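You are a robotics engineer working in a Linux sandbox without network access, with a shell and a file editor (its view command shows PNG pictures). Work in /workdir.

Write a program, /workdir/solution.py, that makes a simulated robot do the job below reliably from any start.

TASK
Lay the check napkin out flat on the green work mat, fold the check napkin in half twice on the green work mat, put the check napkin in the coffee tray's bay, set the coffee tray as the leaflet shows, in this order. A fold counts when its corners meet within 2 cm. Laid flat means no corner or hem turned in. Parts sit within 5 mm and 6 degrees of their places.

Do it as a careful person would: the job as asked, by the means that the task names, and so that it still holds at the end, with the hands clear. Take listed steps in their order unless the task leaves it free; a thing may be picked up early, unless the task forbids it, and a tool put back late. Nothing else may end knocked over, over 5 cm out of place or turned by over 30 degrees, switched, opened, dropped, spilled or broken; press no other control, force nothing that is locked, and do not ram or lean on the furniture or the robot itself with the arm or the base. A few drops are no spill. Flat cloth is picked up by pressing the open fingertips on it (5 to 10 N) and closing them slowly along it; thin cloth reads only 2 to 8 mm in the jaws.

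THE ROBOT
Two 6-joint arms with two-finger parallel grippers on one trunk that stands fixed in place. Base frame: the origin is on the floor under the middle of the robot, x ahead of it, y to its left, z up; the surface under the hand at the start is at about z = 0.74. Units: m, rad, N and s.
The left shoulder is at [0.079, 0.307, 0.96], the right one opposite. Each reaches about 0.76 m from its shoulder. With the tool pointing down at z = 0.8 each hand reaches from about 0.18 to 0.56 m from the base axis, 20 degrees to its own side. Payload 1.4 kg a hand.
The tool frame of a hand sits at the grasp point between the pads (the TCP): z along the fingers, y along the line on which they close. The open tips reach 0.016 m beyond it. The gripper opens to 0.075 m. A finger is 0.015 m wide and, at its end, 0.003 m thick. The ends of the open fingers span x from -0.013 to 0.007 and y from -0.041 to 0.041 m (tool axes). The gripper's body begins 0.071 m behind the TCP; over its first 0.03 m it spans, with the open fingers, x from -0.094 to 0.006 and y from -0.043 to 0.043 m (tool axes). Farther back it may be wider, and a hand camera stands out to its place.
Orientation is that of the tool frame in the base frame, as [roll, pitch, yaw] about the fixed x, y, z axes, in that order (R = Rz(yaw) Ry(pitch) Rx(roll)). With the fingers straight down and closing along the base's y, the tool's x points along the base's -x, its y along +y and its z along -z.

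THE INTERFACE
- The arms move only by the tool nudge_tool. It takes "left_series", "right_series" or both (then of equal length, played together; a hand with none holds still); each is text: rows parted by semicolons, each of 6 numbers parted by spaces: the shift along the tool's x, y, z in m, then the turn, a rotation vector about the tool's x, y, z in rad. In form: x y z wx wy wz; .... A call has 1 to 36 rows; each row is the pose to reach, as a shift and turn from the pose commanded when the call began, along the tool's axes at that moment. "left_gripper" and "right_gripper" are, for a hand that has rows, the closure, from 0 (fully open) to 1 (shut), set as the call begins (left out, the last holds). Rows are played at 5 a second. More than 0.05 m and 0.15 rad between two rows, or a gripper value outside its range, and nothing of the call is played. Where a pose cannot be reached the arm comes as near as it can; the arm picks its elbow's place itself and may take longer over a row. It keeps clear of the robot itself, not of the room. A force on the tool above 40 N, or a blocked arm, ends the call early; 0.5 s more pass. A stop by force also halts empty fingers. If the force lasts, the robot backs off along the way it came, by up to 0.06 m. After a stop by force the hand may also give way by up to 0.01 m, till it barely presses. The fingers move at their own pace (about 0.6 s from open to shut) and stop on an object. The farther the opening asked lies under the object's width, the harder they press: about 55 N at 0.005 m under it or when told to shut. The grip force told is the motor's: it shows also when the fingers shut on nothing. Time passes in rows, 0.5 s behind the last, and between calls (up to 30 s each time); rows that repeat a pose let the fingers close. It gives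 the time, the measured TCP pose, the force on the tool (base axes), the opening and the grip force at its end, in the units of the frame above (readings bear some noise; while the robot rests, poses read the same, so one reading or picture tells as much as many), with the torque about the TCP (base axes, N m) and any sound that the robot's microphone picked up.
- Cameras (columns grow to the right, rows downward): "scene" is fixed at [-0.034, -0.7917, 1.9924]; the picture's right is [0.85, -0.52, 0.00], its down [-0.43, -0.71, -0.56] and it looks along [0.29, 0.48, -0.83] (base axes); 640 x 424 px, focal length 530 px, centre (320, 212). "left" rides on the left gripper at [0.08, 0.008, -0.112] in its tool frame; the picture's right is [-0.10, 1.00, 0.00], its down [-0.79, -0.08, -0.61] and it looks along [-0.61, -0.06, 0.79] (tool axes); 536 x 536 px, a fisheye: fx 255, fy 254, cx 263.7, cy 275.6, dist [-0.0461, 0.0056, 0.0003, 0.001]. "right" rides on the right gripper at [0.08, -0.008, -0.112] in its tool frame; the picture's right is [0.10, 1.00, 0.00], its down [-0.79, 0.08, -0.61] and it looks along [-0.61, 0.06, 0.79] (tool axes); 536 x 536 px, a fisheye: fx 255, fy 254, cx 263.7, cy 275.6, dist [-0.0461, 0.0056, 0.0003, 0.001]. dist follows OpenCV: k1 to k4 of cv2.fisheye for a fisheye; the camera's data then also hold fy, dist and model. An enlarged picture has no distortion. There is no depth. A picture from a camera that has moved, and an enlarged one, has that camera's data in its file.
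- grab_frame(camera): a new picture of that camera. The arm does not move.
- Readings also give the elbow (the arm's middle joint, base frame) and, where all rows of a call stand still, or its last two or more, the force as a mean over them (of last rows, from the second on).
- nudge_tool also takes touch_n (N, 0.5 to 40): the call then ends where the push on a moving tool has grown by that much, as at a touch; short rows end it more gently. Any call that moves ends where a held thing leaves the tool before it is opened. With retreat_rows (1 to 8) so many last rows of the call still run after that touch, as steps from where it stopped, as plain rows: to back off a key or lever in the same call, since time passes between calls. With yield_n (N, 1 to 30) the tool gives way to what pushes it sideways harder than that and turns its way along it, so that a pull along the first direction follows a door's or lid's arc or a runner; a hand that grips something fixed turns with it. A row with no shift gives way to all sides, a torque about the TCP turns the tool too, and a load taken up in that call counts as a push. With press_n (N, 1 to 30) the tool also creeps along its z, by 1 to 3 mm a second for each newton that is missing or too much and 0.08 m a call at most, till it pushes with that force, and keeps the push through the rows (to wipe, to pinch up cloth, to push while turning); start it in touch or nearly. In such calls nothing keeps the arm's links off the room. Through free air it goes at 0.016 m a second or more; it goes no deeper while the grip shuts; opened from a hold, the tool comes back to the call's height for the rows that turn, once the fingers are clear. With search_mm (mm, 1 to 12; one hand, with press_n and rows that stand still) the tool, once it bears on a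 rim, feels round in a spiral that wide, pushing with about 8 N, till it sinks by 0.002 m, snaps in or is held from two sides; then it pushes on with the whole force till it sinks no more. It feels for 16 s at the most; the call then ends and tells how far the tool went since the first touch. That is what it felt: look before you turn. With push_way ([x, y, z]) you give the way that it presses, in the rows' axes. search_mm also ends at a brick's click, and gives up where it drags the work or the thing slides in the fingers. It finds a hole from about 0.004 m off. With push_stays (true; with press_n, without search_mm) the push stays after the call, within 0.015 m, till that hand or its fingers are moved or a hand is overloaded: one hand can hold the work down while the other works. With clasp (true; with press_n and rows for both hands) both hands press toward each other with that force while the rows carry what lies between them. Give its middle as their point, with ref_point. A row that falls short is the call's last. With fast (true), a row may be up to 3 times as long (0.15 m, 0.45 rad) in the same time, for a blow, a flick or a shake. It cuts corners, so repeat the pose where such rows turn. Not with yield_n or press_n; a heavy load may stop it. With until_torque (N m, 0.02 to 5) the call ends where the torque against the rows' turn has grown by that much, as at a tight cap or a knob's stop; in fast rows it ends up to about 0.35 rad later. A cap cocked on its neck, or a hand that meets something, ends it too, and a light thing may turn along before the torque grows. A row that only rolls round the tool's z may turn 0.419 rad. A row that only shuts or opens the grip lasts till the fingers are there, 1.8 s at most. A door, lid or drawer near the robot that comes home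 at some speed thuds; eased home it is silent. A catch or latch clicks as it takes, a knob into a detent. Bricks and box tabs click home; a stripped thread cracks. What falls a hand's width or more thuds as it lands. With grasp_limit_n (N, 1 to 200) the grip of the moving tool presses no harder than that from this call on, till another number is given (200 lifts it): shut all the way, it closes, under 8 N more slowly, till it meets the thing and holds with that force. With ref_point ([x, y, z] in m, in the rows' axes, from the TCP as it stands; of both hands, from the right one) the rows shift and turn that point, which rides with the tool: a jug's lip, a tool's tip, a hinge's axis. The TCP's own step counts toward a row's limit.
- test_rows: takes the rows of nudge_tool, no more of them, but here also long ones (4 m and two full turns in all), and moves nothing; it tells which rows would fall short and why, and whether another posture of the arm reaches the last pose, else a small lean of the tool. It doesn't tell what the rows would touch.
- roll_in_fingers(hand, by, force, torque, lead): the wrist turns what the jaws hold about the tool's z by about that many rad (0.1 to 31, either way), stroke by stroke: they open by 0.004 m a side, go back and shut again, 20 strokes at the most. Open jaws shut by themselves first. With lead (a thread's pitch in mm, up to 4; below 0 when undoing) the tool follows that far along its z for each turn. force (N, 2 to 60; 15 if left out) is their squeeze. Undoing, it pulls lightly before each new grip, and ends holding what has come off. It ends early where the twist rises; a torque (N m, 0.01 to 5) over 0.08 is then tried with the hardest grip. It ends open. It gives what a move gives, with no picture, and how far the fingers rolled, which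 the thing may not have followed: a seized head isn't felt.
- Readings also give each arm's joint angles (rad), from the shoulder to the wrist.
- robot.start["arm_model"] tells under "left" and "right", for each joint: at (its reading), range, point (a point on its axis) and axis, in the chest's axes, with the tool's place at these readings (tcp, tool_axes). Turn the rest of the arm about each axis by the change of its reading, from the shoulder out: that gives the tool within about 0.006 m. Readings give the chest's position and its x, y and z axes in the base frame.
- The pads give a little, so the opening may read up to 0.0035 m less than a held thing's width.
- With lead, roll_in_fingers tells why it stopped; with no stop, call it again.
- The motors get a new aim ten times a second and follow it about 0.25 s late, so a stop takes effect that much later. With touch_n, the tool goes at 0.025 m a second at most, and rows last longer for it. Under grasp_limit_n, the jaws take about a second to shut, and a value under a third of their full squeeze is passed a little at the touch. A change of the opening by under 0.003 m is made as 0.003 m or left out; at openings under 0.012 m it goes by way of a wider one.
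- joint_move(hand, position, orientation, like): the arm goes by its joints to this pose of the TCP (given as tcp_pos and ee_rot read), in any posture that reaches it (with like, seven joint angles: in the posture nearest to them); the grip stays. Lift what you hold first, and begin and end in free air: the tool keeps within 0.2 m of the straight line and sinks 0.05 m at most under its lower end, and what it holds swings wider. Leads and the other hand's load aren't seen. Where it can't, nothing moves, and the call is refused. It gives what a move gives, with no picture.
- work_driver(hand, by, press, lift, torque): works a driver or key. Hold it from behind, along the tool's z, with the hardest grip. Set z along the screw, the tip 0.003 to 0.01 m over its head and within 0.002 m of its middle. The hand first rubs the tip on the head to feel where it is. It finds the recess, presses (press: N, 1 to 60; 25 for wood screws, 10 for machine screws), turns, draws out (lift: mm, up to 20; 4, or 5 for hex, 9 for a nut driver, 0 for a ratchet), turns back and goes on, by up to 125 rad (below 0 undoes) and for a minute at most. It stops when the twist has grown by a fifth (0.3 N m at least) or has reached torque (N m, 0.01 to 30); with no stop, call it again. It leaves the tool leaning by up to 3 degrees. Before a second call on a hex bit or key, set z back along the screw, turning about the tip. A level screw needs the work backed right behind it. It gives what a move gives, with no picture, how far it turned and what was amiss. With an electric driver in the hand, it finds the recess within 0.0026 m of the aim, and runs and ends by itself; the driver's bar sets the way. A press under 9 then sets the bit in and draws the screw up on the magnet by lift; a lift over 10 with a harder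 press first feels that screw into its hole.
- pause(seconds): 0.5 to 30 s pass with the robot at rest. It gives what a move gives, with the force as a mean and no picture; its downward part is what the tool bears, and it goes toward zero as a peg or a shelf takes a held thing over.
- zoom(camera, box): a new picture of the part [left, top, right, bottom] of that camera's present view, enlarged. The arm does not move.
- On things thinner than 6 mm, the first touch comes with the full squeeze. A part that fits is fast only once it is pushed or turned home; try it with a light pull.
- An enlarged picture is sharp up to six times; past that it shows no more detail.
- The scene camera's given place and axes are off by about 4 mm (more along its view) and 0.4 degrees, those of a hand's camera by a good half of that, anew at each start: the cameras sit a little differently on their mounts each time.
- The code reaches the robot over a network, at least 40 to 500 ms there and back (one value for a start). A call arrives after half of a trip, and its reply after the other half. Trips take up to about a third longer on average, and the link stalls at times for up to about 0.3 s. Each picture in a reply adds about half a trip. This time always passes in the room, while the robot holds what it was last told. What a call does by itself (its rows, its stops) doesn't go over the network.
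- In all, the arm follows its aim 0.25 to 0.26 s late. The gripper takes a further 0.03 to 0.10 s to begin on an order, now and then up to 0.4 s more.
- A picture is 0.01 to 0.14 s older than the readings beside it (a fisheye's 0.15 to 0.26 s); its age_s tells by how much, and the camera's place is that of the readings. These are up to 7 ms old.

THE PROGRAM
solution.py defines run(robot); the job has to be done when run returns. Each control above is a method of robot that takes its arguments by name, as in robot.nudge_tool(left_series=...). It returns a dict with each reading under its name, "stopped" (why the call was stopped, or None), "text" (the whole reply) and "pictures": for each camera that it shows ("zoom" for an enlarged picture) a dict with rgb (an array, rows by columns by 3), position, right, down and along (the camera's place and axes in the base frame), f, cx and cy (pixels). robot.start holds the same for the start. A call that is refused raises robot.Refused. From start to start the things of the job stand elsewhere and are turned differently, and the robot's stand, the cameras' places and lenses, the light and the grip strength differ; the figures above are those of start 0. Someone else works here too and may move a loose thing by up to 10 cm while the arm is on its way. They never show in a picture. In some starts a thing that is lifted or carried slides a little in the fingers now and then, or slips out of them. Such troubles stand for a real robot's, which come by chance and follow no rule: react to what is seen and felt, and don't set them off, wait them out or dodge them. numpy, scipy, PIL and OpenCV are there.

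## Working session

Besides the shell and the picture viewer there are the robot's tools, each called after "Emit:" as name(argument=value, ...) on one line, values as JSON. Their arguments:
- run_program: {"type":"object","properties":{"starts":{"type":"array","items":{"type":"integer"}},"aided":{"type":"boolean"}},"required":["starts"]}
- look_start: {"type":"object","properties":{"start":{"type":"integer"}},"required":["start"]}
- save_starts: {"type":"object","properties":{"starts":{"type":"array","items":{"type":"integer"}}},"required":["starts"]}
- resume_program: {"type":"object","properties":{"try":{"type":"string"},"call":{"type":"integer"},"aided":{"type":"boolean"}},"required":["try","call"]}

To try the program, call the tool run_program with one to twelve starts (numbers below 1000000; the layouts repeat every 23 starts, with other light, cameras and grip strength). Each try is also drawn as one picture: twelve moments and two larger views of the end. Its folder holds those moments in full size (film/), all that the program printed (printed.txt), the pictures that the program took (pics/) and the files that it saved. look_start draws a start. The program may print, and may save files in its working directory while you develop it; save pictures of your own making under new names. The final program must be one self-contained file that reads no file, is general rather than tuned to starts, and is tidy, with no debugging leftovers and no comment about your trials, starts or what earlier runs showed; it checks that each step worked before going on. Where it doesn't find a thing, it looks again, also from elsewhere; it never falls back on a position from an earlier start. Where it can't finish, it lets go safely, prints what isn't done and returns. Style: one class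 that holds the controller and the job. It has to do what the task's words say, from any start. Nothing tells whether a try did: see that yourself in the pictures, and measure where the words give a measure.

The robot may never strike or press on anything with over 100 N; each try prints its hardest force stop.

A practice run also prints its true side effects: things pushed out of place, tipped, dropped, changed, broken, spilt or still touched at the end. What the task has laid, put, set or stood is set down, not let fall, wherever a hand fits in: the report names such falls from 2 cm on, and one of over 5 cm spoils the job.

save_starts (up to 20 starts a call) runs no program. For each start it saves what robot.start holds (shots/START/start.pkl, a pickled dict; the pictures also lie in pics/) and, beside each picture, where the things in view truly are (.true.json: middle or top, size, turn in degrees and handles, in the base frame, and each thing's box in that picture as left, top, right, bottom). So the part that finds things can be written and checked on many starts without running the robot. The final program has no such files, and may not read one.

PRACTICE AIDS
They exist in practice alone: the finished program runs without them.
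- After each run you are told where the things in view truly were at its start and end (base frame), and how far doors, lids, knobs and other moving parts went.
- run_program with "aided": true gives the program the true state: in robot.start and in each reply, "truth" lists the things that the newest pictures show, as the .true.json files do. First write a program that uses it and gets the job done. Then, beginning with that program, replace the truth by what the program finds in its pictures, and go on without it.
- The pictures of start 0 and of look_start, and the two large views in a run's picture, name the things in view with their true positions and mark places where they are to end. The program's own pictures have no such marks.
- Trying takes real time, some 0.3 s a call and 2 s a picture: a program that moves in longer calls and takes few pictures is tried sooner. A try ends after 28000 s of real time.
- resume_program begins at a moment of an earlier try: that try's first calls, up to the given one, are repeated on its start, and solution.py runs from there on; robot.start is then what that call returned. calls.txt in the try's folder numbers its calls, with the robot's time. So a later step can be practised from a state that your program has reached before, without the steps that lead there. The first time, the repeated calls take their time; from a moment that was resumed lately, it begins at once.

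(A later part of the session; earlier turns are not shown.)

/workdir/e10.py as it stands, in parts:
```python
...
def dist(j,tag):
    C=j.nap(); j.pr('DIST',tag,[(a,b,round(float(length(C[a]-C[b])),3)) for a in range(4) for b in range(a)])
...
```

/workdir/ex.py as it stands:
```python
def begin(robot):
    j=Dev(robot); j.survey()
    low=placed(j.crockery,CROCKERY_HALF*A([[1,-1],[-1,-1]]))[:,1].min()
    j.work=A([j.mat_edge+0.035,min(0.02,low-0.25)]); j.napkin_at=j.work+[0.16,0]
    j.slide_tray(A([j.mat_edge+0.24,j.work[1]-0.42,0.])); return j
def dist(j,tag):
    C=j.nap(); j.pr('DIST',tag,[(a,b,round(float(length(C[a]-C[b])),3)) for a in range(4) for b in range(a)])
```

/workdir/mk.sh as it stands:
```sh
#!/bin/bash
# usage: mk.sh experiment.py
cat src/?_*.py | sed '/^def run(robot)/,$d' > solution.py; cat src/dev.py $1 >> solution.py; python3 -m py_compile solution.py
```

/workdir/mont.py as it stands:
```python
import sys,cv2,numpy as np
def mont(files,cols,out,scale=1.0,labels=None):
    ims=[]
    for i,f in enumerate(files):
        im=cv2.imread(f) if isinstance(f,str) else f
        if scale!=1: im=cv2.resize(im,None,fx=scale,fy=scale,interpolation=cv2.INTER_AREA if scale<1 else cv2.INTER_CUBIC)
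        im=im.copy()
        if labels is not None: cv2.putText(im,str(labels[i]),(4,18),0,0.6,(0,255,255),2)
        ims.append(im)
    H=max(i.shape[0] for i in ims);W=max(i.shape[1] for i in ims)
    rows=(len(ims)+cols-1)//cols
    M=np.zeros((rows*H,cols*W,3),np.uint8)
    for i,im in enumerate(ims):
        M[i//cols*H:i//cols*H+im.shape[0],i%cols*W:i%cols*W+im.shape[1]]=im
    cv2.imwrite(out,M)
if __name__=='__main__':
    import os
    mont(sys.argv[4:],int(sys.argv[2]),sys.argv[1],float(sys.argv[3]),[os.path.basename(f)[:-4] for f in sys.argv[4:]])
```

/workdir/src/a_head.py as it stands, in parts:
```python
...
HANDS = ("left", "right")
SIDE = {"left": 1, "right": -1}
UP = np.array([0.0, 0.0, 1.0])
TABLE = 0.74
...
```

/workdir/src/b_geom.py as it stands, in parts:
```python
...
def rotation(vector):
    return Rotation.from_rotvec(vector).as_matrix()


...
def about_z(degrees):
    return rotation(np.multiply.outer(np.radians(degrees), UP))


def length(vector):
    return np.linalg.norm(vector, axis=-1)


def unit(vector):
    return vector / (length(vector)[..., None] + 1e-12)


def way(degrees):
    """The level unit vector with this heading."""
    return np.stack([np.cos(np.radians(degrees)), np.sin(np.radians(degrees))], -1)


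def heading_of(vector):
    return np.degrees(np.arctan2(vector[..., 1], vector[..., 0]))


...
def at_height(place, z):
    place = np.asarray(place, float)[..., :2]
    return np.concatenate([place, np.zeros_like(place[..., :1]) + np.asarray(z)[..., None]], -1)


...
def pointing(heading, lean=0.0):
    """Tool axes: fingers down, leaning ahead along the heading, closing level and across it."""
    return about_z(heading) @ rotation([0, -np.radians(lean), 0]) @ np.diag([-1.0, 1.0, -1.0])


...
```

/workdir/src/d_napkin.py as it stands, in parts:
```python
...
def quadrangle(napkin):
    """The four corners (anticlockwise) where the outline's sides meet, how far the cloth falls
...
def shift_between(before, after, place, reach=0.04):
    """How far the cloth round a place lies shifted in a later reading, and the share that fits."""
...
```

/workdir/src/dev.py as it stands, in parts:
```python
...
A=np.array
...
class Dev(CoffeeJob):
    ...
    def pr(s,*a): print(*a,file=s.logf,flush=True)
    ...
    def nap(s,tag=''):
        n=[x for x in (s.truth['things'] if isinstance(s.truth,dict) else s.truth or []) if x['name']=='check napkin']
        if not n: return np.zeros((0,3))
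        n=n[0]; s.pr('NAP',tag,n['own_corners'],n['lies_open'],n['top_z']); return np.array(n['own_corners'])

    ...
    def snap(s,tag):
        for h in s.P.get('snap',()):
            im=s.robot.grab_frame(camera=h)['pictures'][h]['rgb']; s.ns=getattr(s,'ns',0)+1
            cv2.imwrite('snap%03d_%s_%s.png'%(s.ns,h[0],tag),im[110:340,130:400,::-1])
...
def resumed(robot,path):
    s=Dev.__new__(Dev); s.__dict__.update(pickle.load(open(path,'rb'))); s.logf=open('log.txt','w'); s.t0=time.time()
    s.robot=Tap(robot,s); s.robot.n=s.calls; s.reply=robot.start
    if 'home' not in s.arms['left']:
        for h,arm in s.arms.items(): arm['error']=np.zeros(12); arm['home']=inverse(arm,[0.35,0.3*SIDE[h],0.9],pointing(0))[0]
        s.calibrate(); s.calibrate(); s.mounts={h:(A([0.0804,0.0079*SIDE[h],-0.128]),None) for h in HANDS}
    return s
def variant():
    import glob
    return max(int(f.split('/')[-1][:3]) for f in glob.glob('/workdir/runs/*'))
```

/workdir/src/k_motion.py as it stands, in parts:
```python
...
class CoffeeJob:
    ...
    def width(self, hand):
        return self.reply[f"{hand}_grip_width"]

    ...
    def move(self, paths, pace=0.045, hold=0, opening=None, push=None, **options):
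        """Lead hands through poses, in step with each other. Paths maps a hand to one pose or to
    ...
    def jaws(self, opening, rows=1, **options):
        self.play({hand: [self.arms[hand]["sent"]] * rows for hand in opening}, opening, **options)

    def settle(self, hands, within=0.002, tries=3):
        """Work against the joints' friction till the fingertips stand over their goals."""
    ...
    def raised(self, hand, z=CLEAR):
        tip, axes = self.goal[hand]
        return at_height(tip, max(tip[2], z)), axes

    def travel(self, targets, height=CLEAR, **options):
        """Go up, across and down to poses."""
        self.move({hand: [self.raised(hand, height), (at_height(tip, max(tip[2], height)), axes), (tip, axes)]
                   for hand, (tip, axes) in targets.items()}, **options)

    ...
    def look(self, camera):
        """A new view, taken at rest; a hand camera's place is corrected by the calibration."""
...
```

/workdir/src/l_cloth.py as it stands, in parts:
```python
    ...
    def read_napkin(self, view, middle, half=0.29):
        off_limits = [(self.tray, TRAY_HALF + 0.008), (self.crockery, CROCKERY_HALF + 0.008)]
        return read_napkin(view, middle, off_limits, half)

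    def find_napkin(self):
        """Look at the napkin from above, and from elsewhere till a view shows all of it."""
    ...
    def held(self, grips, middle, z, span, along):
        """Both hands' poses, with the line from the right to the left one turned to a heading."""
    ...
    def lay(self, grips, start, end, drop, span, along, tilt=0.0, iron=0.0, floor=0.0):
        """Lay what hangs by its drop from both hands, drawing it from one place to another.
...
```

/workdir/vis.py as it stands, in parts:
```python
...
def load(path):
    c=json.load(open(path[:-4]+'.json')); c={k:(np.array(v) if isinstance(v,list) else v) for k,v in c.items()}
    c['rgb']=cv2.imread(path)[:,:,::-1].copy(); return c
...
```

```bash
cd /workdir && cat src/d_napkin.py src/c_tray.py; cat snaps.py lib.py; ls runs/041_start19; grep -v '^  ' runs/041_start19/log.txt | cut -c1-220
```

```text
# ---------------------------------------------------------------- finding the napkin

def disc(radius):
    size = 2 * int(round(radius / CELL)) + 1
    return cv2.getStructuringElement(cv2.MORPH_ELLIPSE, (size, size))


def grown(mask, radius):
    """The mask grown by a radius, or shrunk where that is negative."""
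    change = cv2.dilate if radius > 0 else cv2.erode
    return change(mask.astype(np.uint8), disc(abs(radius))) > 0


def blurred(image, sigma):
    return cv2.GaussianBlur(image.astype(np.float32), (0, 0), sigma / CELL)


def unhidden(view, points):
    """Which points lie in the picture and clear of the camera's own gripper."""
    pixels = project(view, points)
    free = ((pixels > 0) & (pixels < np.array(view["rgb"].shape[1::-1]) - 1)).all(-1)
    if "hand" in view:
        tip, axes = view["hand"]
        eye = (view["position"] - tip) @ axes
        rays = (points - view["position"]) @ axes
        x, y, _ = np.moveaxis(eye + rays * (-eye[2] / np.maximum(rays[..., 2:], 1e-3)), -1, 0)
        beside = np.abs(y) - view["opening"] / 2
        past = 0.009 - x
        free &= (past < 0) | (beside > 0.006 + 0.7 * past) | ((beside < -0.004 - 0.1 * past) & (past < 0.1))
    return free


def cloth_mask(rgb, free):
    """The largest patch of red and white check on the green mat."""
    green = free & (greenness(rgb) > 0.06)
    if green.sum() < 500:
        return np.zeros_like(free)
    red, blue = (tint - np.median(tint[green]) for tint in tints(rgb))
    light = free * rgb[..., 0] / np.median(rgb[green, 0])
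    spots = (red - blurred(np.clip(red, 0.25, 1), 0.008) > 0.1) & (red > 0.5) & (red + 2 * blue > 0.4)
    spots = grown(grown(spots & (light > 0.55), -0.002), 0.002)
    rough = grown(spots, 0.026) & (red > 0.15) & ((light > 1.35) | ((light > 0.5) & (red > 0.3)))
    count, labels = cv2.connectedComponents(grown(grown(rough, -0.004), 0.004).astype(np.uint8))
    votes = np.bincount(labels[spots], minlength=count + 1)[1:]
    if votes.max() < 40:
        return np.zeros_like(free)
    rough = binary_fill_holes(grown(grown(rough & grown(labels == 1 + votes.argmax(), 0.008), 0.004), -0.004))
    halfway = sum(change(rgb[..., 0], disc(0.008)) for change in (cv2.erode, cv2.dilate)) / 2
    mask = binary_fill_holes(grown(rough, -0.004) | (rough & (rgb[..., 0] > halfway)))
    return blurred(mask, 0.002) > 0.5



def within(pose, half, places):
    """Which places lie in a rectangle of these half sides."""
    return (np.abs((places - pose[:2]) @ about_z(pose[2])[:2, :2]) < half).all(-1)


def weave_of(rgb, mask, places):
    """A complex field: its angle is four times the weave's heading, its size tells how plain
    the check is there (near one where the cloth lies flat)."""
    weight = blurred(mask, 0.016) + 1e-3
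    red = tints(rgb)[0]
    red = mask * (red - blurred(mask * red, 0.016) / weight)
    headings = np.arange(0, 180, 7.5)
    phases = [2 * np.pi / CHECK * places @ way(heading) for heading in headings]
    waves = np.array([np.hypot(blurred(red * np.cos(p), 0.016), blurred(red * np.sin(p), 0.016)) for p in phases])
    pairs = waves[:12] * waves[12:]
    field = np.tensordot(np.exp(4j * np.radians(headings[:12])), pairs, 1)
    return field / (0.55 * blurred(red ** 2, 0.016) * weight + 1e-6)


def read_napkin(view, middle, off_limits, half=0.29):
    """What a view shows of the napkin round a place, or None. Off_limits lists rectangles."""
    places = grid(middle, half, CELL)
    rgb = from_above(view, places, TABLE + 0.002)
    free = unhidden(view, at_height(places, TABLE))
    for pose, sides in off_limits:
        free &= ~within(pose, sides, places)
    mask = cloth_mask(rgb, free) & free
    contours = cv2.findContours(mask.astype(np.uint8), cv2.RETR_EXTERNAL, cv2.CHAIN_APPROX_NONE)[0]
    if mask.sum() * CELL ** 2 < 0.003:
        return None
    cells = max(contours, key=len)[:, 0, ::-1]
    free[[0, -1]] = free[:, [0, -1]] = False
    return {"places": places, "rgb": rgb, "free": free, "mask": mask, "outline": places[tuple(cells.T)],
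            "cut": grown(~free, 0.004)[tuple(cells.T)], "middle": places[mask].mean(0),
            "area": mask.sum() * (CELL / NAPKIN) ** 2, "weave": weave_of(rgb, mask, places),
            "depth": cv2.distanceTransform(mask.astype(np.uint8), cv2.DIST_L2, 5) * CELL - CELL / 2}


def looked_up(napkin, name, places):
    """The values of one of the napkin's maps at places."""
    cells = np.rint((places - napkin["places"][0, 0]) / CELL).astype(int)
    return napkin[name][tuple(np.moveaxis(np.clip(cells, 0, len(napkin["mask"]) - 1), -1, 0))]


def tips_of(napkin):
    """The outline's outer vertices, anticlockwise."""
    hull = cv2.convexHull(napkin["outline"].astype(np.float32))
    return cv2.approxPolyDP(hull, 0.007, True)[:, 0].astype(float)


def hems_of(napkin):
    """Long stretches of the outline that run with the weave, as (worth, one end, other end);
    the cloth lies to the left on the way from one end to the other."""
    tips, hems = tips_of(napkin), []
    for start, end in permutations(tips, 2):
        span, along = length(end - start), unit(end - start)
        inward = along @ about_z(-90)[:2, :2]
        bulge = -((napkin["outline"] - start) @ inward).min()
        if 0.55 * NAPKIN < span < 1.08 * NAPKIN and bulge < 0.03:
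            weave = looked_up(napkin, "weave", np.linspace(start, end, 14)[2:-2] + 0.025 * inward)
            fit = (weave / np.maximum(np.abs(weave), 0.6) * np.exp(-4j * np.radians(heading_of(along)))).real.mean()
            if fit > 0.4:
                hems.append((span + 0.1 * fit - 1.5 * bulge, start, end))
    return sorted(hems, key=lambda hem: -hem[0])


def quadrangle(napkin):
    """The four corners (anticlockwise) where the outline's sides meet, how far the cloth falls
    short of each, and how far the outline strays from its sides."""
    outline = napkin["outline"]
    corners = cv2.boxPoints(cv2.minAreaRect(outline.astype(np.float32))).astype(float)
    corners = corners[np.argsort(heading_of(corners - corners.mean(0)))]
    for _ in range(2):
        sides = np.roll(corners, -1, 0) - corners
        normals = unit(sides) @ about_z(90)[:2, :2]
        offsets = outline[:, None] - corners
        off, run = (offsets * normals).sum(2), (offsets * unit(sides)).sum(2)
        inner = (run > 0.02) & (run < length(sides) - 0.02) & (np.abs(off).argmin(1)[:, None] == range(4))
        if inner.sum(0).min() < 8:
            return corners, np.ones(4), 1.0
        lines = np.array([cv2.fitLine(outline[own].astype(np.float32), cv2.DIST_L1, 0, 1e-4, 1e-4)[:, 0]
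                          for own in inner.T], float)
        normals = lines[:, :2] @ about_z(90)[:2, :2]
        levels = (normals * lines[:, 2:]).sum(1)
        corners = np.array([np.linalg.lstsq(normals[[i - 1, i]], levels[[i - 1, i]], rcond=None)[0] for i in range(4)])
    return corners, length(outline[:, None] - corners).min(0), np.abs(off[inner]).max()


def shift_between(before, after, place, reach=0.04):
    """How far the cloth round a place lies shifted in a later reading, and the share that fits."""
    def marks(napkin, places):
        red = tints(looked_up(napkin, "rgb", places))[0]
        mask = looked_up(napkin, "mask", places)
        return (mask * (1 + 0.25 * np.tanh((red - np.median(red[mask])) / 0.15)) if mask.any() else mask).astype(np.float32)

    small, large = grid(place, 0.07, CELL), grid(place, 0.07 + reach, CELL)
    old, new = marks(before, small), marks(after, large)
    old_free, new_free = (looked_up(n, "free", p).astype(np.float32) for n, p in ((before, small), (after, large)))
    squares, product, count = (cv2.matchTemplate(a * new_free, b * old_free, cv2.TM_CCORR) for a, b in
                               ((new ** 2, 1), (new, old), (1, old ** 2)))
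    shifts = grid((0, 0), reach, CELL)
    fit = 2 * product / (squares + count + 0.02 * (old ** 2).sum() + 1e-6)
    best = np.unravel_index((fit - length(shifts) ** 2 * 20).argmax(), fit.shape)
    return shifts[best], fit[best]

# ---------------------------------------------------------------- finding the trays and the mat

def cork_pattern(own):
    """One on the cork and zero in its holes and round it, with the cork's middle as origin."""
    near, far, half = CORK_SPAN
    x, y = own[..., 0] + (near + far) / 2, own[..., 1]
    beyond = np.maximum(np.maximum(near - x, x - far), np.abs(y) - half)
    value = beyond < 0
    for hole_x, hole_y, radius in HOLES.values():
        value &= np.hypot(x - hole_x, y - hole_y) > 0.9 * radius
    return np.where(beyond < 0.016, value, np.nan)


def cork_outline():
    """Points on the holes' rims and on the cork's free edge, and the way off the cork at each."""
    ring = way(np.arange(0, 360, 12))
    points = [np.array(hole[:2]) + hole[2] * ring for hole in HOLES.values()]
    across = np.arange(-0.105, 0.106, 0.0075)
    points.append(np.c_[np.full_like(across, CORK_SPAN[0]), across])
    return np.vstack(points), np.vstack([-ring] * len(HOLES) + [np.tile([-1, 0], (len(across), 1))])


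def corkness(rgb):
    return np.clip(rgb[..., 0] - 0.6 * rgb[..., 2], 0, None)


def search_cork(view, middle, half, headings):
    """Score and rough pose of the coffee tray near a place."""
    places = grid(middle, np.asarray(half) + 0.15, 0.005)
    image = corkness(from_above(view, places, CORK_TOP))
    score, pose = best_match(image, places, cork_pattern, 0.175, headings, margin=0.15)
    return score, np.r_[placed(pose, [-np.mean(CORK_SPAN[:2]), 0]), pose[2]]


def fit_cork(view, tray, pivot, leeway):
    """The camera's change that lays the cork's outline on its edges, its covariance, the share
    of the outline that was found, and the median miss in pixels."""
    own, outward = cork_outline()
    points = at_height(placed(tray, own), CORK_TOP)
    outward = at_height(outward, 0.0) @ about_z(tray[2]).T
    image = corkness(view["rgb"])
    scale = view["f"] / length(points.mean(0) - view["position"])
    leeway = np.r_[leeway, 0.5]     # the last unknown: how many pixels the bright cork blooms
    change = np.zeros(7)
    for reach in (0.009, 0.006, 0.004, 0.002, 0.001):
        pixels, across, offsets, values = edge_profiles(
            image, shifted(view, change[:6], pivot), points, outward, max(reach * scale, 1.5) + 1.5)
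        level = np.percentile(values[:, 0], 80)
        fall = values[:, :-4] - values[:, 4:]
        edge = (fall[:, 1:-1] >= fall[:, :-2]) & (fall[:, 1:-1] > fall[:, 2:])
        edge &= (fall[:, 1:-1] > 0.06 * level) & (values[:, :-6] > 0.65 * level)
        seen = edge.any(1)
        if seen.mean() < 0.15:
            return change[:6], np.eye(6), 0.0, np.inf
        edges = (pixels + offsets[3:-3][edge.argmax(1)][:, None] * across)[seen]

        def misses(change):
            off = project(shifted(view, change[:6], pivot), points[seen]) - edges
            return np.r_[(off * across[seen]).sum(1) + change[6], change / leeway]

        fit = least_squares(misses, change, loss="cauchy", f_scale=0.7, x_scale=leeway, max_nfev=15)
        change = fit.x
    miss = np.abs(fit.fun[:-7])
    covariance = np.linalg.inv(fit.jac.T @ fit.jac)[:6, :6]
    return change[:6], covariance, (miss < 0.8).sum() / len(seen), np.median(miss)


def greenness(rgb):
    red, blue = tints(rgb)
    return np.clip(np.minimum(-(red + blue) / 2, -2 * red), 0, 0.2)


def crockery_pattern(own):
    beyond = (np.abs(own) - CROCKERY_HALF).max(-1)
    return np.where(beyond < 0.025, beyond > 0, np.nan)


def survey_mat(views, tray):
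    """The x of the mat's near edge, and the crockery tray's pose and score."""
    places = grid((0.5, 0.15), (0.45, 0.65), 0.005)
    green = np.max([greenness(from_above(view, places, TABLE + 0.003)) for view in views], 0)
    profile = np.percentile(green[:, np.abs(places[0, :, 1] - 0.05) < 0.4], 80, axis=1)
    near = places[(np.convolve(profile > 0.5 * profile.max(), np.ones(4))[3:] == 4).argmax(), 0, 0] - 0.0025
    on_mat = (places[..., 0] > near) & (places[..., 0] < near + MAT_DEPTH) & ~within(tray, TRAY_HALF + 0.02, places)
    white = np.max([from_above(view, places, TABLE + 0.003).min(-1) for view in views], 0)
    lure = np.where(on_mat, green + 0.1 * (1 - np.minimum(white / 160, 1)), 0.15).astype(np.float32)
    score, crockery = best_match(lure, places, crockery_pattern, 0.24, np.arange(-30, 31, 3), 0.1)
    return near, crockery, score
import cv2,glob,sys
from mont import mont
fs=[f for d in sys.argv[2:] for p in('snap','top') for f in sorted(glob.glob(glob.glob(f'runs/{d}*')[0]+f'/{p}*.png'))]
sz=cv2.imread(fs[0]).shape[1::-1] if "snap" in fs[0] else (270,230)
import os; K=float(os.environ.get("K",.8))
def ld(f):
    im=cv2.imread(f); return cv2.resize(im[70:-70,45:-45],sz,interpolation=cv2.INTER_AREA) if '/top' in f else im
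mont([cv2.resize(ld(f),None,fx=K,fy=K,interpolation=cv2.INTER_AREA) for f in fs],int(sys.argv[1]),"v/a.png",1,[f[5:8]+f.split('/')[-1][4:-4] for f in fs])
import glob,pickle,json
src=''.join(open(f).read() for f in sorted(glob.glob('/workdir/src/?_*.py')))
exec(src)
np.set_printoptions(precision=4,suppress=True,linewidth=170)
from mont import mont
A=np.array
def loadview(f):
    d=pickle.load(open(f,'rb')); d['rgb']=cv2.imdecode(d.pop('png'),1); return d
def things(st): return json.load(open(f'/workdir/shots/{st%23}/pics/000_scene.true.json'))['things']
def thing(t,n):
    t=t['things'] if isinstance(t,dict) else t
    r=[x for x in t if x['name']==n]; return r[0] if r else None
class Fake:
    def __init__(s,st): s.start=pickle.load(open(f'/workdir/shots/{st}/start.pkl','rb'))
    def grab_frame(s,camera): return s.start
_lv=loadview
def loadview(f):
    d=_lv(f)
    if d['camera']!='scene': d.setdefault('opening',d['widths'][d['camera']])
    return d
def bgr(rgb): return np.ascontiguousarray(rgb[::-1,::-1,::-1]).astype(np.uint8)
def limits(v):
    out=[]
    for n,h in(('coffee tray',TRAY_HALF),('crockery tray',CROCKERY_HALF)):
        t=thing(v['truth'],n) if v.get('truth') else None
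        if t: out.append((A([*t['centre'][:2],t['yaw']+90]),h+0.008))
    return out
def draw(n,k=1.5):
    rgb=n['rgb'].copy(); rgb[~n['free']]*=0.5; im=cv2.resize(bgr(rgb),None,fx=k,fy=k); top=n['places'][-1,-1]
    px=lambda p:tuple(int(x) for x in np.rint(((top-A(p)[:2])[::-1]/CELL+.5)*k-.5))
    return im,px
calls.txt
film
film.png
log.txt
pics
printed.txt
snap005_l_press.png
snap006_l_shut.png
snap007_l_hang.png
snap008_l_half.png
snap009_l_down.png
snap010_l_open.png
solution.py
state_v24.pkl
state_v26.pkl
top024.png
top026.png
view024.pkl
view025.pkl
view026.pkl
VARIANT 1
NAP look [[0.339, 0.161, 0.743], [0.352, 0.165, 0.744], [0.641, -0.006, 0.741], [0.632, 0.001, 0.741]] 0.5 0.756
SAVED v24 call 131 clock 212.5
SHIFT left [-0.008 -0.004] 0.97535515
NAP hang [[0.304, 0.042, 1.043], [0.288, 0.057, 1.065], [0.307, 0.047, 0.771], [0.308, 0.045, 0.776]] 0.08 1.097
NAP half [[0.493, 0.043, 0.844], [0.479, 0.055, 0.869], [0.35, 0.085, 0.741], [0.348, 0.073, 0.741]] 0.27 0.889
AIM -0.008500000000000008 0.03
NAP held [[0.348, 0.082, 0.745], [0.352, 0.096, 0.767], [0.348, 0.085, 0.741], [0.344, 0.074, 0.741]] 0.24 0.784
NAP look [[0.336, 0.09, 0.741], [0.348, 0.106, 0.741], [0.352, 0.086, 0.741], [0.35, 0.078, 0.741]] 0.26 0.78
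SAVED v26 call 169 clock 269.5
NAP  [[0.336, 0.09, 0.741], [0.348, 0.106, 0.741], [0.352, 0.086, 0.741], [0.35, 0.078, 0.741]] 0.26 0.78
DIST fold2 [(1, 0, 0.02), (2, 0, 0.016), (2, 1, 0.02), (3, 0, 0.018), (3, 1, 0.028), (3, 2, 0.008)]
```

```bash
cd /workdir && K=0.9 python3 snaps.py 4 041 && cat shots/0/*scene*.true.json | head -c 3500
```

```text
cat: 'shots/0/*scene*.true.json': No such file or directory
```

View /workdir/v/a.png

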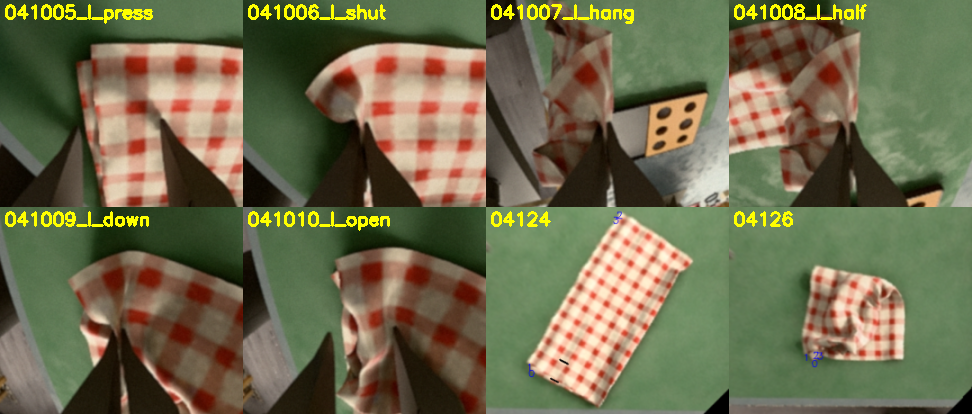

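View /workdir/runs/041_start19/film.png

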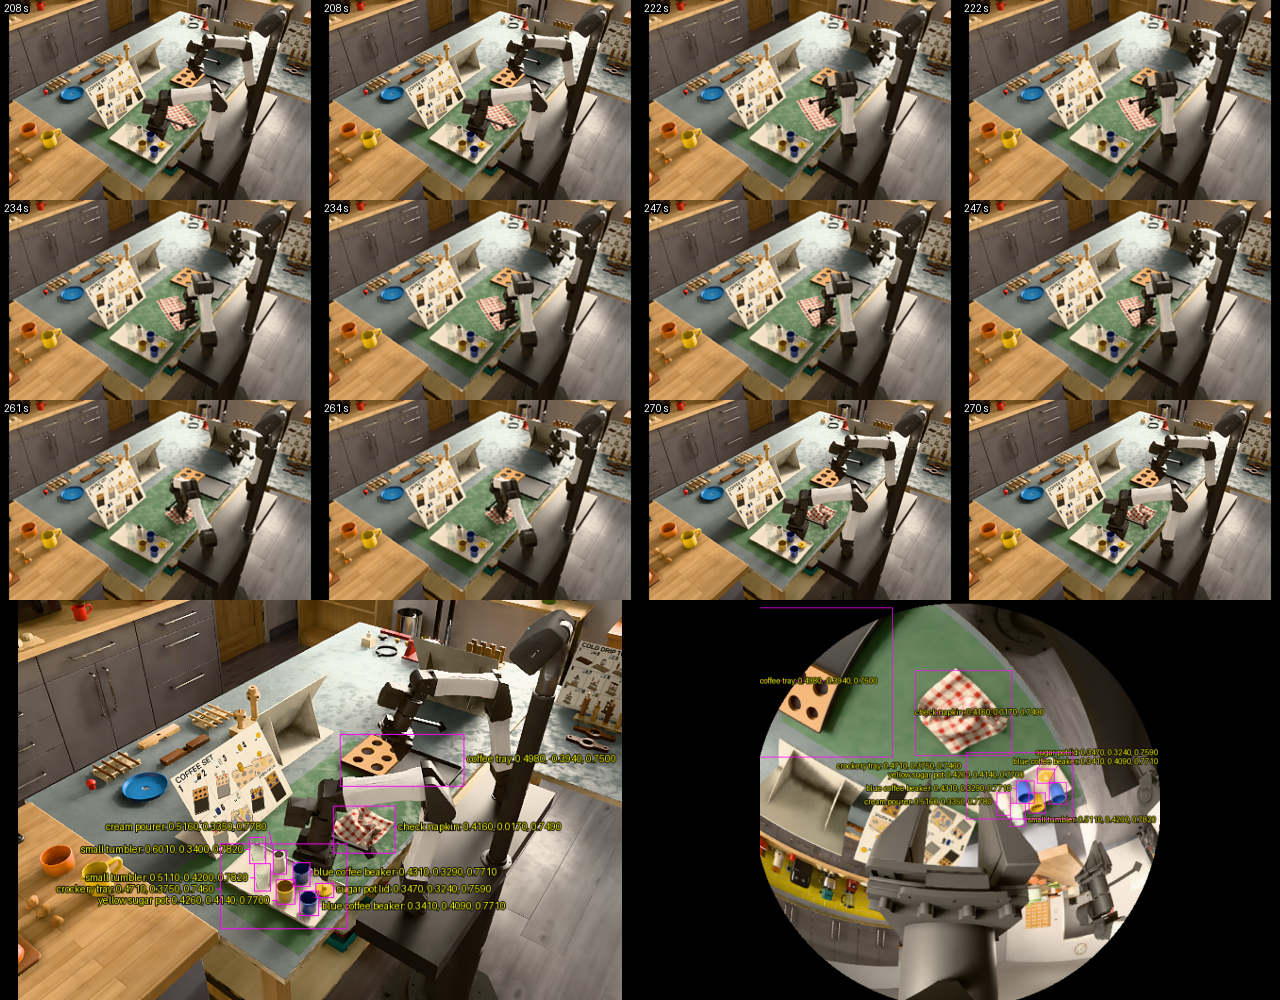

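```bash
cd /workdir && python3 -c "
import json
d=json.load(open('shots/0/pics/000_scene.true.json'))
for t in d['things']: print(t)
print([k for k in d])"
```

```text
{'name': 'check napkin', 'centre': [0.481, -0.065, 0.763], 'corners': [[0.481, 0.06, 0.743], [0.372, -0.16, 0.741], [0.421, -0.207, 0.742], [0.52, 0.063, 0.743]], 'top_z': 0.816, 'own_corners': [[0.52, 0.063, 0.743], [0.489, -0.054, 0.74], [0.372, -0.16, 0.741], [0.527, -0.074, 0.751]], 'lies_open': 0.2, 'box': [316, 163, 371, 243]}
{'name': "coffee tray's bay", 'top': [0.476, -0.371, 0.746], 'size': [0.234, 0.224], 'yaw': -75.0}
{'name': 'coffee tray', 'centre': [0.567, -0.346, 0.75], 'size': [0.25, 0.43, 0.02], 'yaw': -75.0, 'tilt': 0, 'foot_top_z': [0.74, 0.76], 'box': [339, 182, 509, 340]}
{'name': 'blue coffee beaker', 'centre': [0.34, 0.325, 0.771], 'size': [0.054, 0.051, 0.052], 'yaw': -94.0, 'tilt': 0, 'foot_top_z': [0.745, 0.797], 'box': [227, 113, 245, 136]}
{'name': 'blue coffee beaker', 'centre': [0.419, 0.234, 0.771], 'size': [0.054, 0.051, 0.052], 'yaw': -94.0, 'tilt': 0, 'foot_top_z': [0.745, 0.797], 'box': [263, 121, 281, 144]}
{'name': 'cream pourer', 'centre': [0.504, 0.229, 0.778], 'size': [0.042, 0.042, 0.066], 'yaw': -94.0, 'tilt': 0, 'foot_top_z': [0.745, 0.811], 'box': [290, 110, 304, 134]}
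{'name': 'small tumbler', 'centre': [0.51, 0.313, 0.782], 'size': [0.047, 0.045, 0.075], 'yaw': -94.0, 'tilt': 0, 'foot_top_z': [0.745, 0.82], 'box': [277, 90, 293, 116]}
{'name': 'small tumbler', 'centre': [0.589, 0.223, 0.782], 'size': [0.047, 0.045, 0.075], 'yaw': -94.0, 'tilt': 0, 'foot_top_z': [0.745, 0.82], 'box': [314, 98, 329, 123]}
{'name': 'yellow sugar pot', 'centre': [0.425, 0.319, 0.77], 'size': [0.054, 0.054, 0.05], 'yaw': -94.0, 'tilt': 0, 'foot_top_z': [0.745, 0.795], 'box': [252, 104, 270, 127]}
{'name': 'sugar pot lid', 'centre': [0.335, 0.24, 0.759], 'size': [0.054, 0.054, 0.028], 'yaw': -94.0, 'tilt': 0, 'foot_top_z': [0.745, 0.773], 'box': [239, 140, 257, 154]}
{'name': 'crockery tray', 'centre': [0.465, 0.274, 0.746], 'size': [0.19, 0.36, 0.012], 'yaw': -94.0, 'tilt': 0, 'foot_top_z': [0.74, 0.752], 'box': [217, 88, 337, 166]}
['time_s', 'things']
```

```bash
cd /workdir
cat > ex2.py <<'E'
def foot(place,heading,lean,z,tilt=0):
    R=about_z(heading)@rotation([np.radians(tilt),0,0])@about_z(-heading)@pointing(heading,lean)
    return at_height(place,TABLE+z)-R@A([.007*min(1,lean/10),0,0]),R
def register(j,n,hand,place):
    c=j.read_napkin(j.look(hand),place,.13); s,f=shift_between(n,c,place); j.pr('SHIFT',hand,s,f); return s
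def grab(j,g,op=.04,press=7,slide=None,tag='',limit=30,final=200):
    """g: hand -> (place, heading, lean[, tilt])"""
    at=lambda z,sh=0:{h:foot(x[0]+(sh*slide if slide is not None else 0),x[1],x[2],z,*x[3:]) for h,x in g.items()}
    j.move(at(.022),pace=.03,opening=dict.fromkeys(g,op)); j.settle(g,within=.002,tries=2)
    P=dict.fromkeys(g,-press*UP); j.move(at(.002),pace=.015,push=P); j.snap(tag+'press')
    for sh in (.25,.5,.75,1) if slide is not None else ():
        j.move(at(.002,sh),push=P,slips=True); j.jaws(dict.fromkeys(g,(1-sh)*op),grasp_limit_n=limit)
    for l in (limit,final): j.jaws(dict.fromkeys(g,0),grasp_limit_n=l)
    j.snap(tag+'shut'); j.move(at(.01,1),pace=.01); j.pr('W',tag,[j.width(h) for h in g])
def centre_line(n,line):
    corners=quadrangle(n)[0]; m=(corners+np.roll(corners,1,0))/2
    f=(unit(m-m.mean(0))@way(line)).argmax(); return m[f],m[f-2],heading_of(m[f]-m[f-2])
E
cat > e.py <<'E'
def foldD(j,n,inA=.045,back=.022,up=.035,inB=.008,lean=38):
    E,C,line=centre_line(n,60); u=way(line); hl,hr=line+180,line
    j.travel({'left':foot(E+.04*u,hl,lean,.10),'right':foot(E-.09*u,hr,lean,.10)},opening=dict.fromkeys(HANDS,.04),hold=1)
    s={h:register(j,n,h,E-.02*u) for h in HANDS}
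    a=E-inA*u+s['right']; grab(j,{'right':(a,hr,lean)},tag='A')
    j.move({'right':foot(a-back*u,hr,lean,up)},pace=.015); j.snap('Aup')
    b=E-inB*u+s['left']; j.move({'left':foot(b+.02*u,hl,lean,.04)}); grab(j,{'left':(b,hl,lean)},tag='B')
    j.move({'right':foot(a-.006*u,hr,lean,.014)},pace=.015); j.snap('Adown'); j.jaws({'right':.03}); j.snap('Aopen')
    c=C+.012*u+s['right']; j.move({'right':[foot(a-.03*u,hr,lean,.06),foot(c,hr,20,.06)]}); j.move({'left':foot(b,hl,30,.01)})
    grab(j,{'right':(c,hr,20)},tag='C'); j.nap('gripped')
    grips={'left':(b,hl,24),'right':(c,hr,24)}; l,r=(j.goal[h][0][:2] for h in HANDS); span=length(l-r)
    j.move(j.held(grips,(l+r)/2,.10,span,line),pace=.02); j.snap('mid'); j.move(j.held(grips,(l+r)/2,.205,span,line),pace=.025,hold=2); j.snap('hang'); j.nap('hang')
    end=A([j.work[0]+.08,j.work[1]]); j.lay(grips,end+[.21,0],end,.18,span,90); j.napkin_at=end+[.08,0]
def run(robot):
    j=resumed(robot,'/workdir/runs/025_start19/state_v23.pkl'); k=variant(); j.P={'snap':('left',),'op':.03}; j.pr('VARIANT',k)
    try:
        n=j.find_napkin(); foldD(j,n); n=j.find_napkin(); dist(j,'fold2')
    except Trouble as t: j.pr('END',t)
E
cat ex.py ex2.py e.py > e10.py; ./mk.sh e10.py; cat > res.sh <<'E'
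#!/bin/bash
for r in "$@"; do echo "== $r"; grep -hv '^  ' runs/${r}_*/log.txt | grep -v '^SAVED\|^NAP  ' | cut -c1-200; tail -n 3 runs/${r}_*/printed.txt | cut -c1-200; done
E
chmod +x res.sh
```

```text
(no output)
```

Emit:
resume_program(try="025_start19", call=127, aided=true)

```text
start 19: the program ran to its end; ended at 294 s after 66 calls; force stops 0; side effects: none; picture: runs/043_start19/film.png
truly, at the start (base frame, m): check napkin middle [0.481, 0.035, 0.763], its own corners [[0.52, 0.163, 0.743], [0.489, 0.046, 0.74], [0.372, -0.06, 0.741], [0.527, 0.026, 0.751]], 20% lying open; coffee tray's bay top [0.449, -0.318, 0.746], turned -87.0 degrees; coffee tray middle [0.544, -0.313, 0.75], turned -87.0 degrees; blue coffee beaker middle [0.341, 0.409, 0.771], turned -86.0 degrees; blue coffee beaker middle [0.431, 0.329, 0.771], turned -86.0 degrees; cream pourer middle [0.516, 0.335, 0.778], turned -86.0 degrees; small tumbler middle [0.511, 0.42, 0.782], turned -86.0 degrees; small tumbler middle [0.601, 0.34, 0.782], turned -86.0 degrees; yellow sugar pot middle [0.426, 0.414, 0.77], turned -86.0 degrees; sugar pot lid middle [0.347, 0.324, 0.759], turned -86.0 degrees; crockery tray middle [0.471, 0.375, 0.746], turned -86.0 degrees
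truly, at the end (base frame, m): check napkin middle [0.447, 0.014, 0.75], its own corners [[0.524, 0.108, 0.741], [0.483, 0.086, 0.741], [0.532, 0.05, 0.743], [0.527, 0.099, 0.744]], 25% lying open; green work mat top [0.52, 0.05, 0.74], turned 0.0 degrees; coffee tray middle [0.498, -0.394, 0.75], turned -89.0 degrees; blue coffee beaker middle [0.341, 0.409, 0.771], turned -86.0 degrees; blue coffee beaker middle [0.431, 0.329, 0.771], turned -86.0 degrees; cream pourer middle [0.516, 0.335, 0.778], turned -86.0 degrees; small tumbler middle [0.511, 0.42, 0.782], turned -86.0 degrees; small tumbler middle [0.601, 0.34, 0.782], turned -86.0 degrees; yellow sugar pot middle [0.426, 0.414, 0.77], turned -86.0 degrees; sugar pot lid middle [0.347, 0.324, 0.759], turned -86.0 degrees; crockery tray middle [0.471, 0.375, 0.746], turned -86.0 degrees
```

```bash
cd /workdir && ./res.sh 043; K=0.9 python3 snaps.py 5 043
```

```text
== 043
VARIANT 43
NAP look [[0.339, 0.161, 0.743], [0.352, 0.165, 0.744], [0.641, -0.006, 0.741], [0.632, 0.001, 0.741]] 0.5 0.756
SHIFT left [-0.012 -0.004] 0.9789308
SHIFT right [0.004 0.008] 0.9857906
W A [0.0016]
W B [0.0008]
W C [0.0016]
NAP gripped [[0.368, 0.17, 0.745], [0.407, 0.15, 0.743], [0.606, 0.046, 0.741], [0.624, 0.03, 0.741]] 0.43 0.779
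NAP hang [[0.465, 0.11, 0.795], [0.471, 0.094, 0.812], [0.513, 0.053, 0.794], [0.529, 0.07, 0.792]] 0.12 0.951
NAP look [[0.524, 0.108, 0.741], [0.483, 0.086, 0.741], [0.532, 0.05, 0.743], [0.527, 0.099, 0.744]] 0.25 0.783
DIST fold2 [(1, 0, 0.047), (2, 0, 0.059), (2, 1, 0.061), (3, 0, 0.01), (3, 1, 0.046), (3, 2, 0.049)]
```

View /workdir/v/a.png

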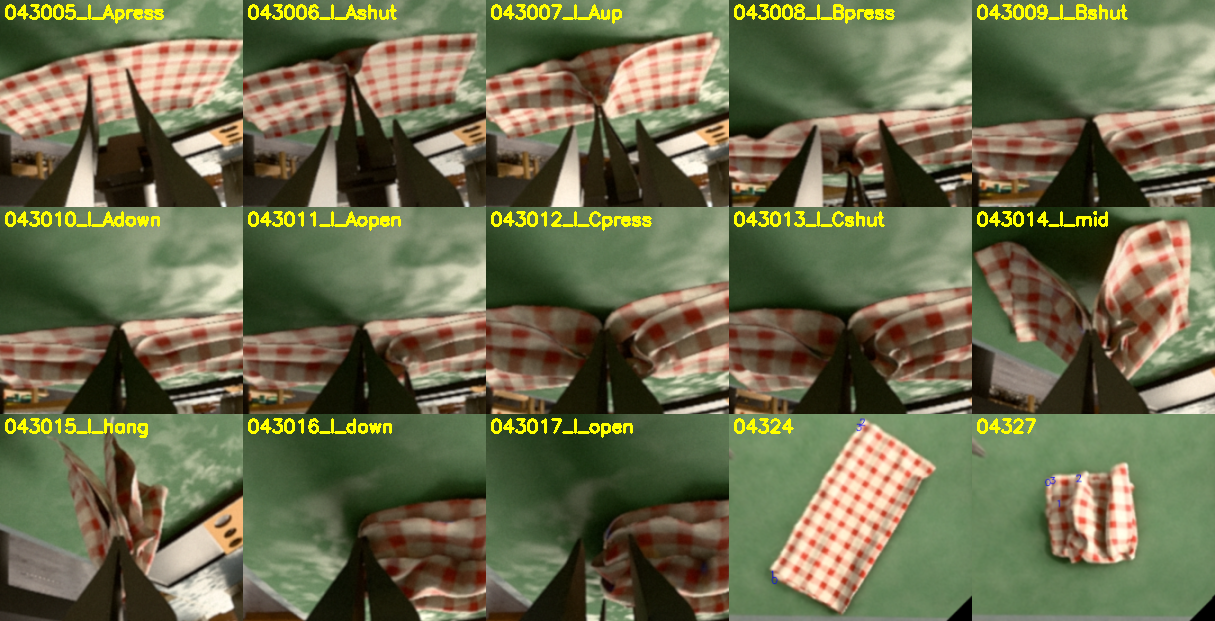

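```bash
cd /workdir
python3 - <<'E'
s=open('ex2.py').read()
s=s.replace("(sh*slide if slide is not None else 0)","(sh*slide[h] if slide and h in slide else 0)").replace("if slide is not None else ():","if slide else ():").replace("j.jaws(dict.fromkeys(g,(1-sh)*op),grasp_limit_n=limit)","j.jaws(dict.fromkeys(slide,(1-sh)*op),grasp_limit_n=limit)")
open('ex2.py','w').write(s)
E
cat > e.py <<'E'
def foldD(j,n,inA=.04,back=.02,up=.018,inB=.008,lean=33):
    E,C,line=centre_line(n,60); u=way(line); hl,hr=line+180,line
    j.travel({'left':foot(E+.01*u,hl,lean,.10),'right':foot(C,hr,lean,.10)},opening=dict.fromkeys(HANDS,.04),hold=1)
    s={'left':register(j,n,'left',E-.02*u),'right':register(j,n,'right',C+.02*u)}
    a=C+inA*u+s['right']; grab(j,{'right':(a,hr,lean)},tag='A')
    j.move({'right':foot(a-back*u,hr,lean,up)},pace=.015); j.snap('Aup'); j.nap('Aup')
    b=E-inB*u+s['left']; j.move({'left':foot(b+.01*u,hl,lean,.04)}); grab(j,{'left':(b,hl,lean)},tag='B')
    j.move({'right':foot(a-.012*u,hr,lean,.04),'left':foot(b,hl,lean,.03)},pace=.015); j.snap('up'); j.nap('gripped')
    j.move({'right':foot(a-.003*u,hr,lean,.08),'left':foot(b,hl,lean,.08)},pace=.015); j.snap('mid')
    grips={'left':(b,hl,lean),'right':(a,hr,lean)}; l,r=(j.goal[h][0][:2] for h in HANDS); span=length(l-r)
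    j.move(j.held(grips,(l+r)/2,.205,span,line),pace=.025,hold=2); j.snap('hang'); j.nap('hang')
    end=A([j.work[0]+.08,j.work[1]]); j.lay(grips,end+[.21,0],end,.18,span,90); j.napkin_at=end+[.08,0]
def foldB(j,n,op=.054,inF=.035,inS=.010,lean=28,tilt=3,press=14):
    corners=quadrangle(n)[0]; near=corners[np.argsort(corners@way(-30))[:2]]; a,b=near[np.argsort(-near[:,1])]
    line=heading_of(a-b); u=way(line); v=way(line-90)
    g={'left':(a-inF*u+(op/2-.005)*v,line+180,lean,tilt),'right':(b+inS*u+(op/2-.005)*v,line,lean,-tilt)}
    j.travel({h:foot(x[0]+.015*SIDE[h]*u,x[1],x[2],.10) for h,x in g.items()},opening=dict.fromkeys(HANDS,op),hold=1)
    g={h:(x[0]+register(j,n,h,x[0]),)+x[1:] for h,x in g.items()}
    grab(j,g,op,press,dict.fromkeys(g,op/2*v))
    g={h:(j.goal[h][0][:2],)+g[h][1:3] for h in g}; m=np.mean([x[0] for x in g.values()],0)
    x0=j.work[0]+.06; y=j.work[1]
    def P(x,z,tilt=0,dy=0,along=90):
        T=about_z(along-line)
        return {h:(at_height([x0+x,y+dy],TABLE+z)+T@at_height(p-m,0.),rotation([0,np.radians(tilt),0])@T@pointing(hd,l)) for h,(p,hd,l) in g.items()}
    j.move(P(*(m+.1*v-[x0,y])[:1],.22,0,(m+.1*v)[1]-y,line),pace=.03); j.move(P(0.05,.34),pace=.03); j.move(P(-0.03,.33),hold=3); j.snap('hang'); C=j.nap('hang')
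    seq=[P(0,.28),P(.10,.19),P(.16,.125)]
    j.move({h:[s[h] for s in seq] for h in g},pace=.025); j.snap('half'); C=j.nap('half')
    e=C[2:,0].mean()-x0; dy=(C[2:,1].mean()-C[:2,1].mean()); j.pr('AIM',e,dy)
    seq=[P(e+.12,.10,0,dy/2),P(e+.06,.055,30,dy),P(e+.028,.025,30,dy),P(e+.02,.012,30,dy)]
    j.move({h:[s[h] for s in seq] for h in g},pace=.02); j.snap('down'); j.nap('held')
    j.jaws(dict.fromkeys(g,.04)); j.snap('open'); j.move({h:j.raised(h) for h in g}); j.napkin_at=A([x0+.08,y])
def run(robot):
    j=resumed(robot,'/workdir/runs/025_start19/state_v23.pkl'); k=variant(); j.P={'snap':('left',),'op':.03}; j.pr('VARIANT',k)
    try:
        n=j.find_napkin(); [foldD,foldB][k%2](j,n); n=j.find_napkin(); dist(j,'fold2')
    except Trouble as t: j.pr('END',t)
E
cat ex.py ex2.py e.py > e10.py; ./mk.sh e10.py
```

```text
(no output)
```

Emit:
resume_program(try="025_start19", call=127, aided=true)

```text
start 19: the program ran to its end; ended at 277 s after 52 calls; force stops 0; side effects: none; picture: runs/044_start19/film.png
truly, at the start (base frame, m): check napkin middle [0.481, 0.035, 0.763], its own corners [[0.52, 0.163, 0.743], [0.489, 0.046, 0.74], [0.372, -0.06, 0.741], [0.527, 0.026, 0.751]], 20% lying open; coffee tray's bay top [0.449, -0.318, 0.746], turned -87.0 degrees; coffee tray middle [0.544, -0.313, 0.75], turned -87.0 degrees; blue coffee beaker middle [0.341, 0.409, 0.771], turned -86.0 degrees; blue coffee beaker middle [0.431, 0.329, 0.771], turned -86.0 degrees; cream pourer middle [0.516, 0.335, 0.778], turned -86.0 degrees; small tumbler middle [0.511, 0.42, 0.782], turned -86.0 degrees; small tumbler middle [0.601, 0.34, 0.782], turned -86.0 degrees; yellow sugar pot middle [0.426, 0.414, 0.77], turned -86.0 degrees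; sugar pot lid middle [0.347, 0.324, 0.759], turned -86.0 degrees; crockery tray middle [0.471, 0.375, 0.746], turned -86.0 degrees
truly, at the end (base frame, m): check napkin middle [0.443, 0.009, 0.75], its own corners [[0.523, 0.096, 0.741], [0.483, 0.082, 0.74], [0.502, 0.102, 0.742], [0.514, 0.094, 0.743]], 25% lying open; green work mat top [0.52, 0.05, 0.74], turned 0.0 degrees; coffee tray middle [0.498, -0.394, 0.75], turned -89.0 degrees; blue coffee beaker middle [0.341, 0.409, 0.771], turned -86.0 degrees; blue coffee beaker middle [0.431, 0.329, 0.771], turned -86.0 degrees; cream pourer middle [0.516, 0.335, 0.778], turned -86.0 degrees; small tumbler middle [0.511, 0.42, 0.782], turned -86.0 degrees; small tumbler middle [0.601, 0.34, 0.782], turned -86.0 degrees; yellow sugar pot middle [0.426, 0.414, 0.77], turned -86.0 degrees; sugar pot lid middle [0.347, 0.324, 0.759], turned -86.0 degrees; crockery tray middle [0.471, 0.375, 0.746], turned -86.0 degrees
```

Emit:
resume_program(try="025_start19", call=127, aided=true)

```text
start 19: the program ran to its end; ended at 232 s after 18 calls; force stops 1, the hardest at 40 N; side effects: ct napkin is still touched; picture: runs/045_start19/film.png
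truly, at the start (base frame, m): check napkin middle [0.481, 0.035, 0.763], its own corners [[0.52, 0.163, 0.743], [0.489, 0.046, 0.74], [0.372, -0.06, 0.741], [0.527, 0.026, 0.751]], 20% lying open; coffee tray's bay top [0.449, -0.318, 0.746], turned -87.0 degrees; coffee tray middle [0.544, -0.313, 0.75], turned -87.0 degrees; blue coffee beaker middle [0.341, 0.409, 0.771], turned -86.0 degrees; blue coffee beaker middle [0.431, 0.329, 0.771], turned -86.0 degrees; cream pourer middle [0.516, 0.335, 0.778], turned -86.0 degrees; small tumbler middle [0.511, 0.42, 0.782], turned -86.0 degrees; small tumbler middle [0.601, 0.34, 0.782], turned -86.0 degrees; yellow sugar pot middle [0.426, 0.414, 0.77], turned -86.0 degrees; sugar pot lid middle [0.347, 0.324, 0.759], turned -86.0 degrees; crockery tray middle [0.471, 0.375, 0.746], turned -86.0 degrees
truly, at the end (base frame, m): check napkin middle [0.454, 0.014, 0.742], its own corners [[0.339, 0.161, 0.743], [0.352, 0.165, 0.744], [0.641, -0.006, 0.741], [0.632, 0.001, 0.741]], 50% lying open; green work mat top [0.52, 0.05, 0.74], turned 0.0 degrees; coffee tray's bay top [0.403, -0.396, 0.746], turned -89.0 degrees; coffee tray middle [0.498, -0.394, 0.75], turned -89.0 degrees; blue coffee beaker middle [0.341, 0.409, 0.771], turned -86.0 degrees; blue coffee beaker middle [0.431, 0.329, 0.771], turned -86.0 degrees; cream pourer middle [0.516, 0.335, 0.778], turned -86.0 degrees; small tumbler middle [0.511, 0.42, 0.782], turned -86.0 degrees; small tumbler middle [0.601, 0.34, 0.782], turned -86.0 degrees; yellow sugar pot middle [0.426, 0.414, 0.77], turned -86.0 degrees; sugar pot lid middle [0.347, 0.324, 0.759], turned -86.0 degrees; crockery tray middle [0.471, 0.375, 0.746], turned -86.0 degrees
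```

```bash
cd /workdir && ./res.sh 044 045; K=0.9 python3 snaps.py 5 044 045
```

```text
== 044
VARIANT 44
NAP look [[0.339, 0.161, 0.743], [0.352, 0.165, 0.744], [0.641, -0.006, 0.741], [0.632, 0.001, 0.741]] 0.5 0.756
SHIFT left [-0.01  -0.004] 0.9826938
SHIFT right [0.002 0.008] 0.98543
W A [0.0016]
NAP Aup [[0.341, 0.151, 0.746], [0.366, 0.144, 0.743], [0.615, -0.001, 0.744], [0.623, -0.001, 0.742]] 0.48 0.773
W B [0.0022]
NAP gripped [[0.369, 0.158, 0.746], [0.397, 0.146, 0.742], [0.598, 0.041, 0.742], [0.607, 0.038, 0.742]] 0.43 0.803
NAP hang [[0.489, 0.095, 0.787], [0.494, 0.094, 0.819], [0.513, 0.096, 0.826], [0.507, 0.092, 0.807]] 0.1 0.97
NAP look [[0.523, 0.096, 0.741], [0.483, 0.082, 0.74], [0.502, 0.102, 0.742], [0.514, 0.094, 0.743]] 0.25 0.778
DIST fold2 [(1, 0, 0.042), (2, 0, 0.022), (2, 1, 0.028), (3, 0, 0.009), (3, 1, 0.033), (3, 2, 0.014)]
== 045
VARIANT 45
NAP look [[0.339, 0.161, 0.743], [0.352, 0.165, 0.744], [0.641, -0.006, 0.741], [0.632, 0.001, 0.741]] 0.5 0.756
SHIFT left [-0.012 -0.006] 0.9781395
SHIFT right [0.    0.008] 0.98303664
TROUBLE stopped in row 4 (right hand): the force on the tool passed its limit at 40 N (the readings are from after the stop); the commanded pose is now the measured one []
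END stopped in row 4 (right hand): the force on the tool passed its limit at 40 N (the readings are from after the stop); the commanded pose is now the measured one
```

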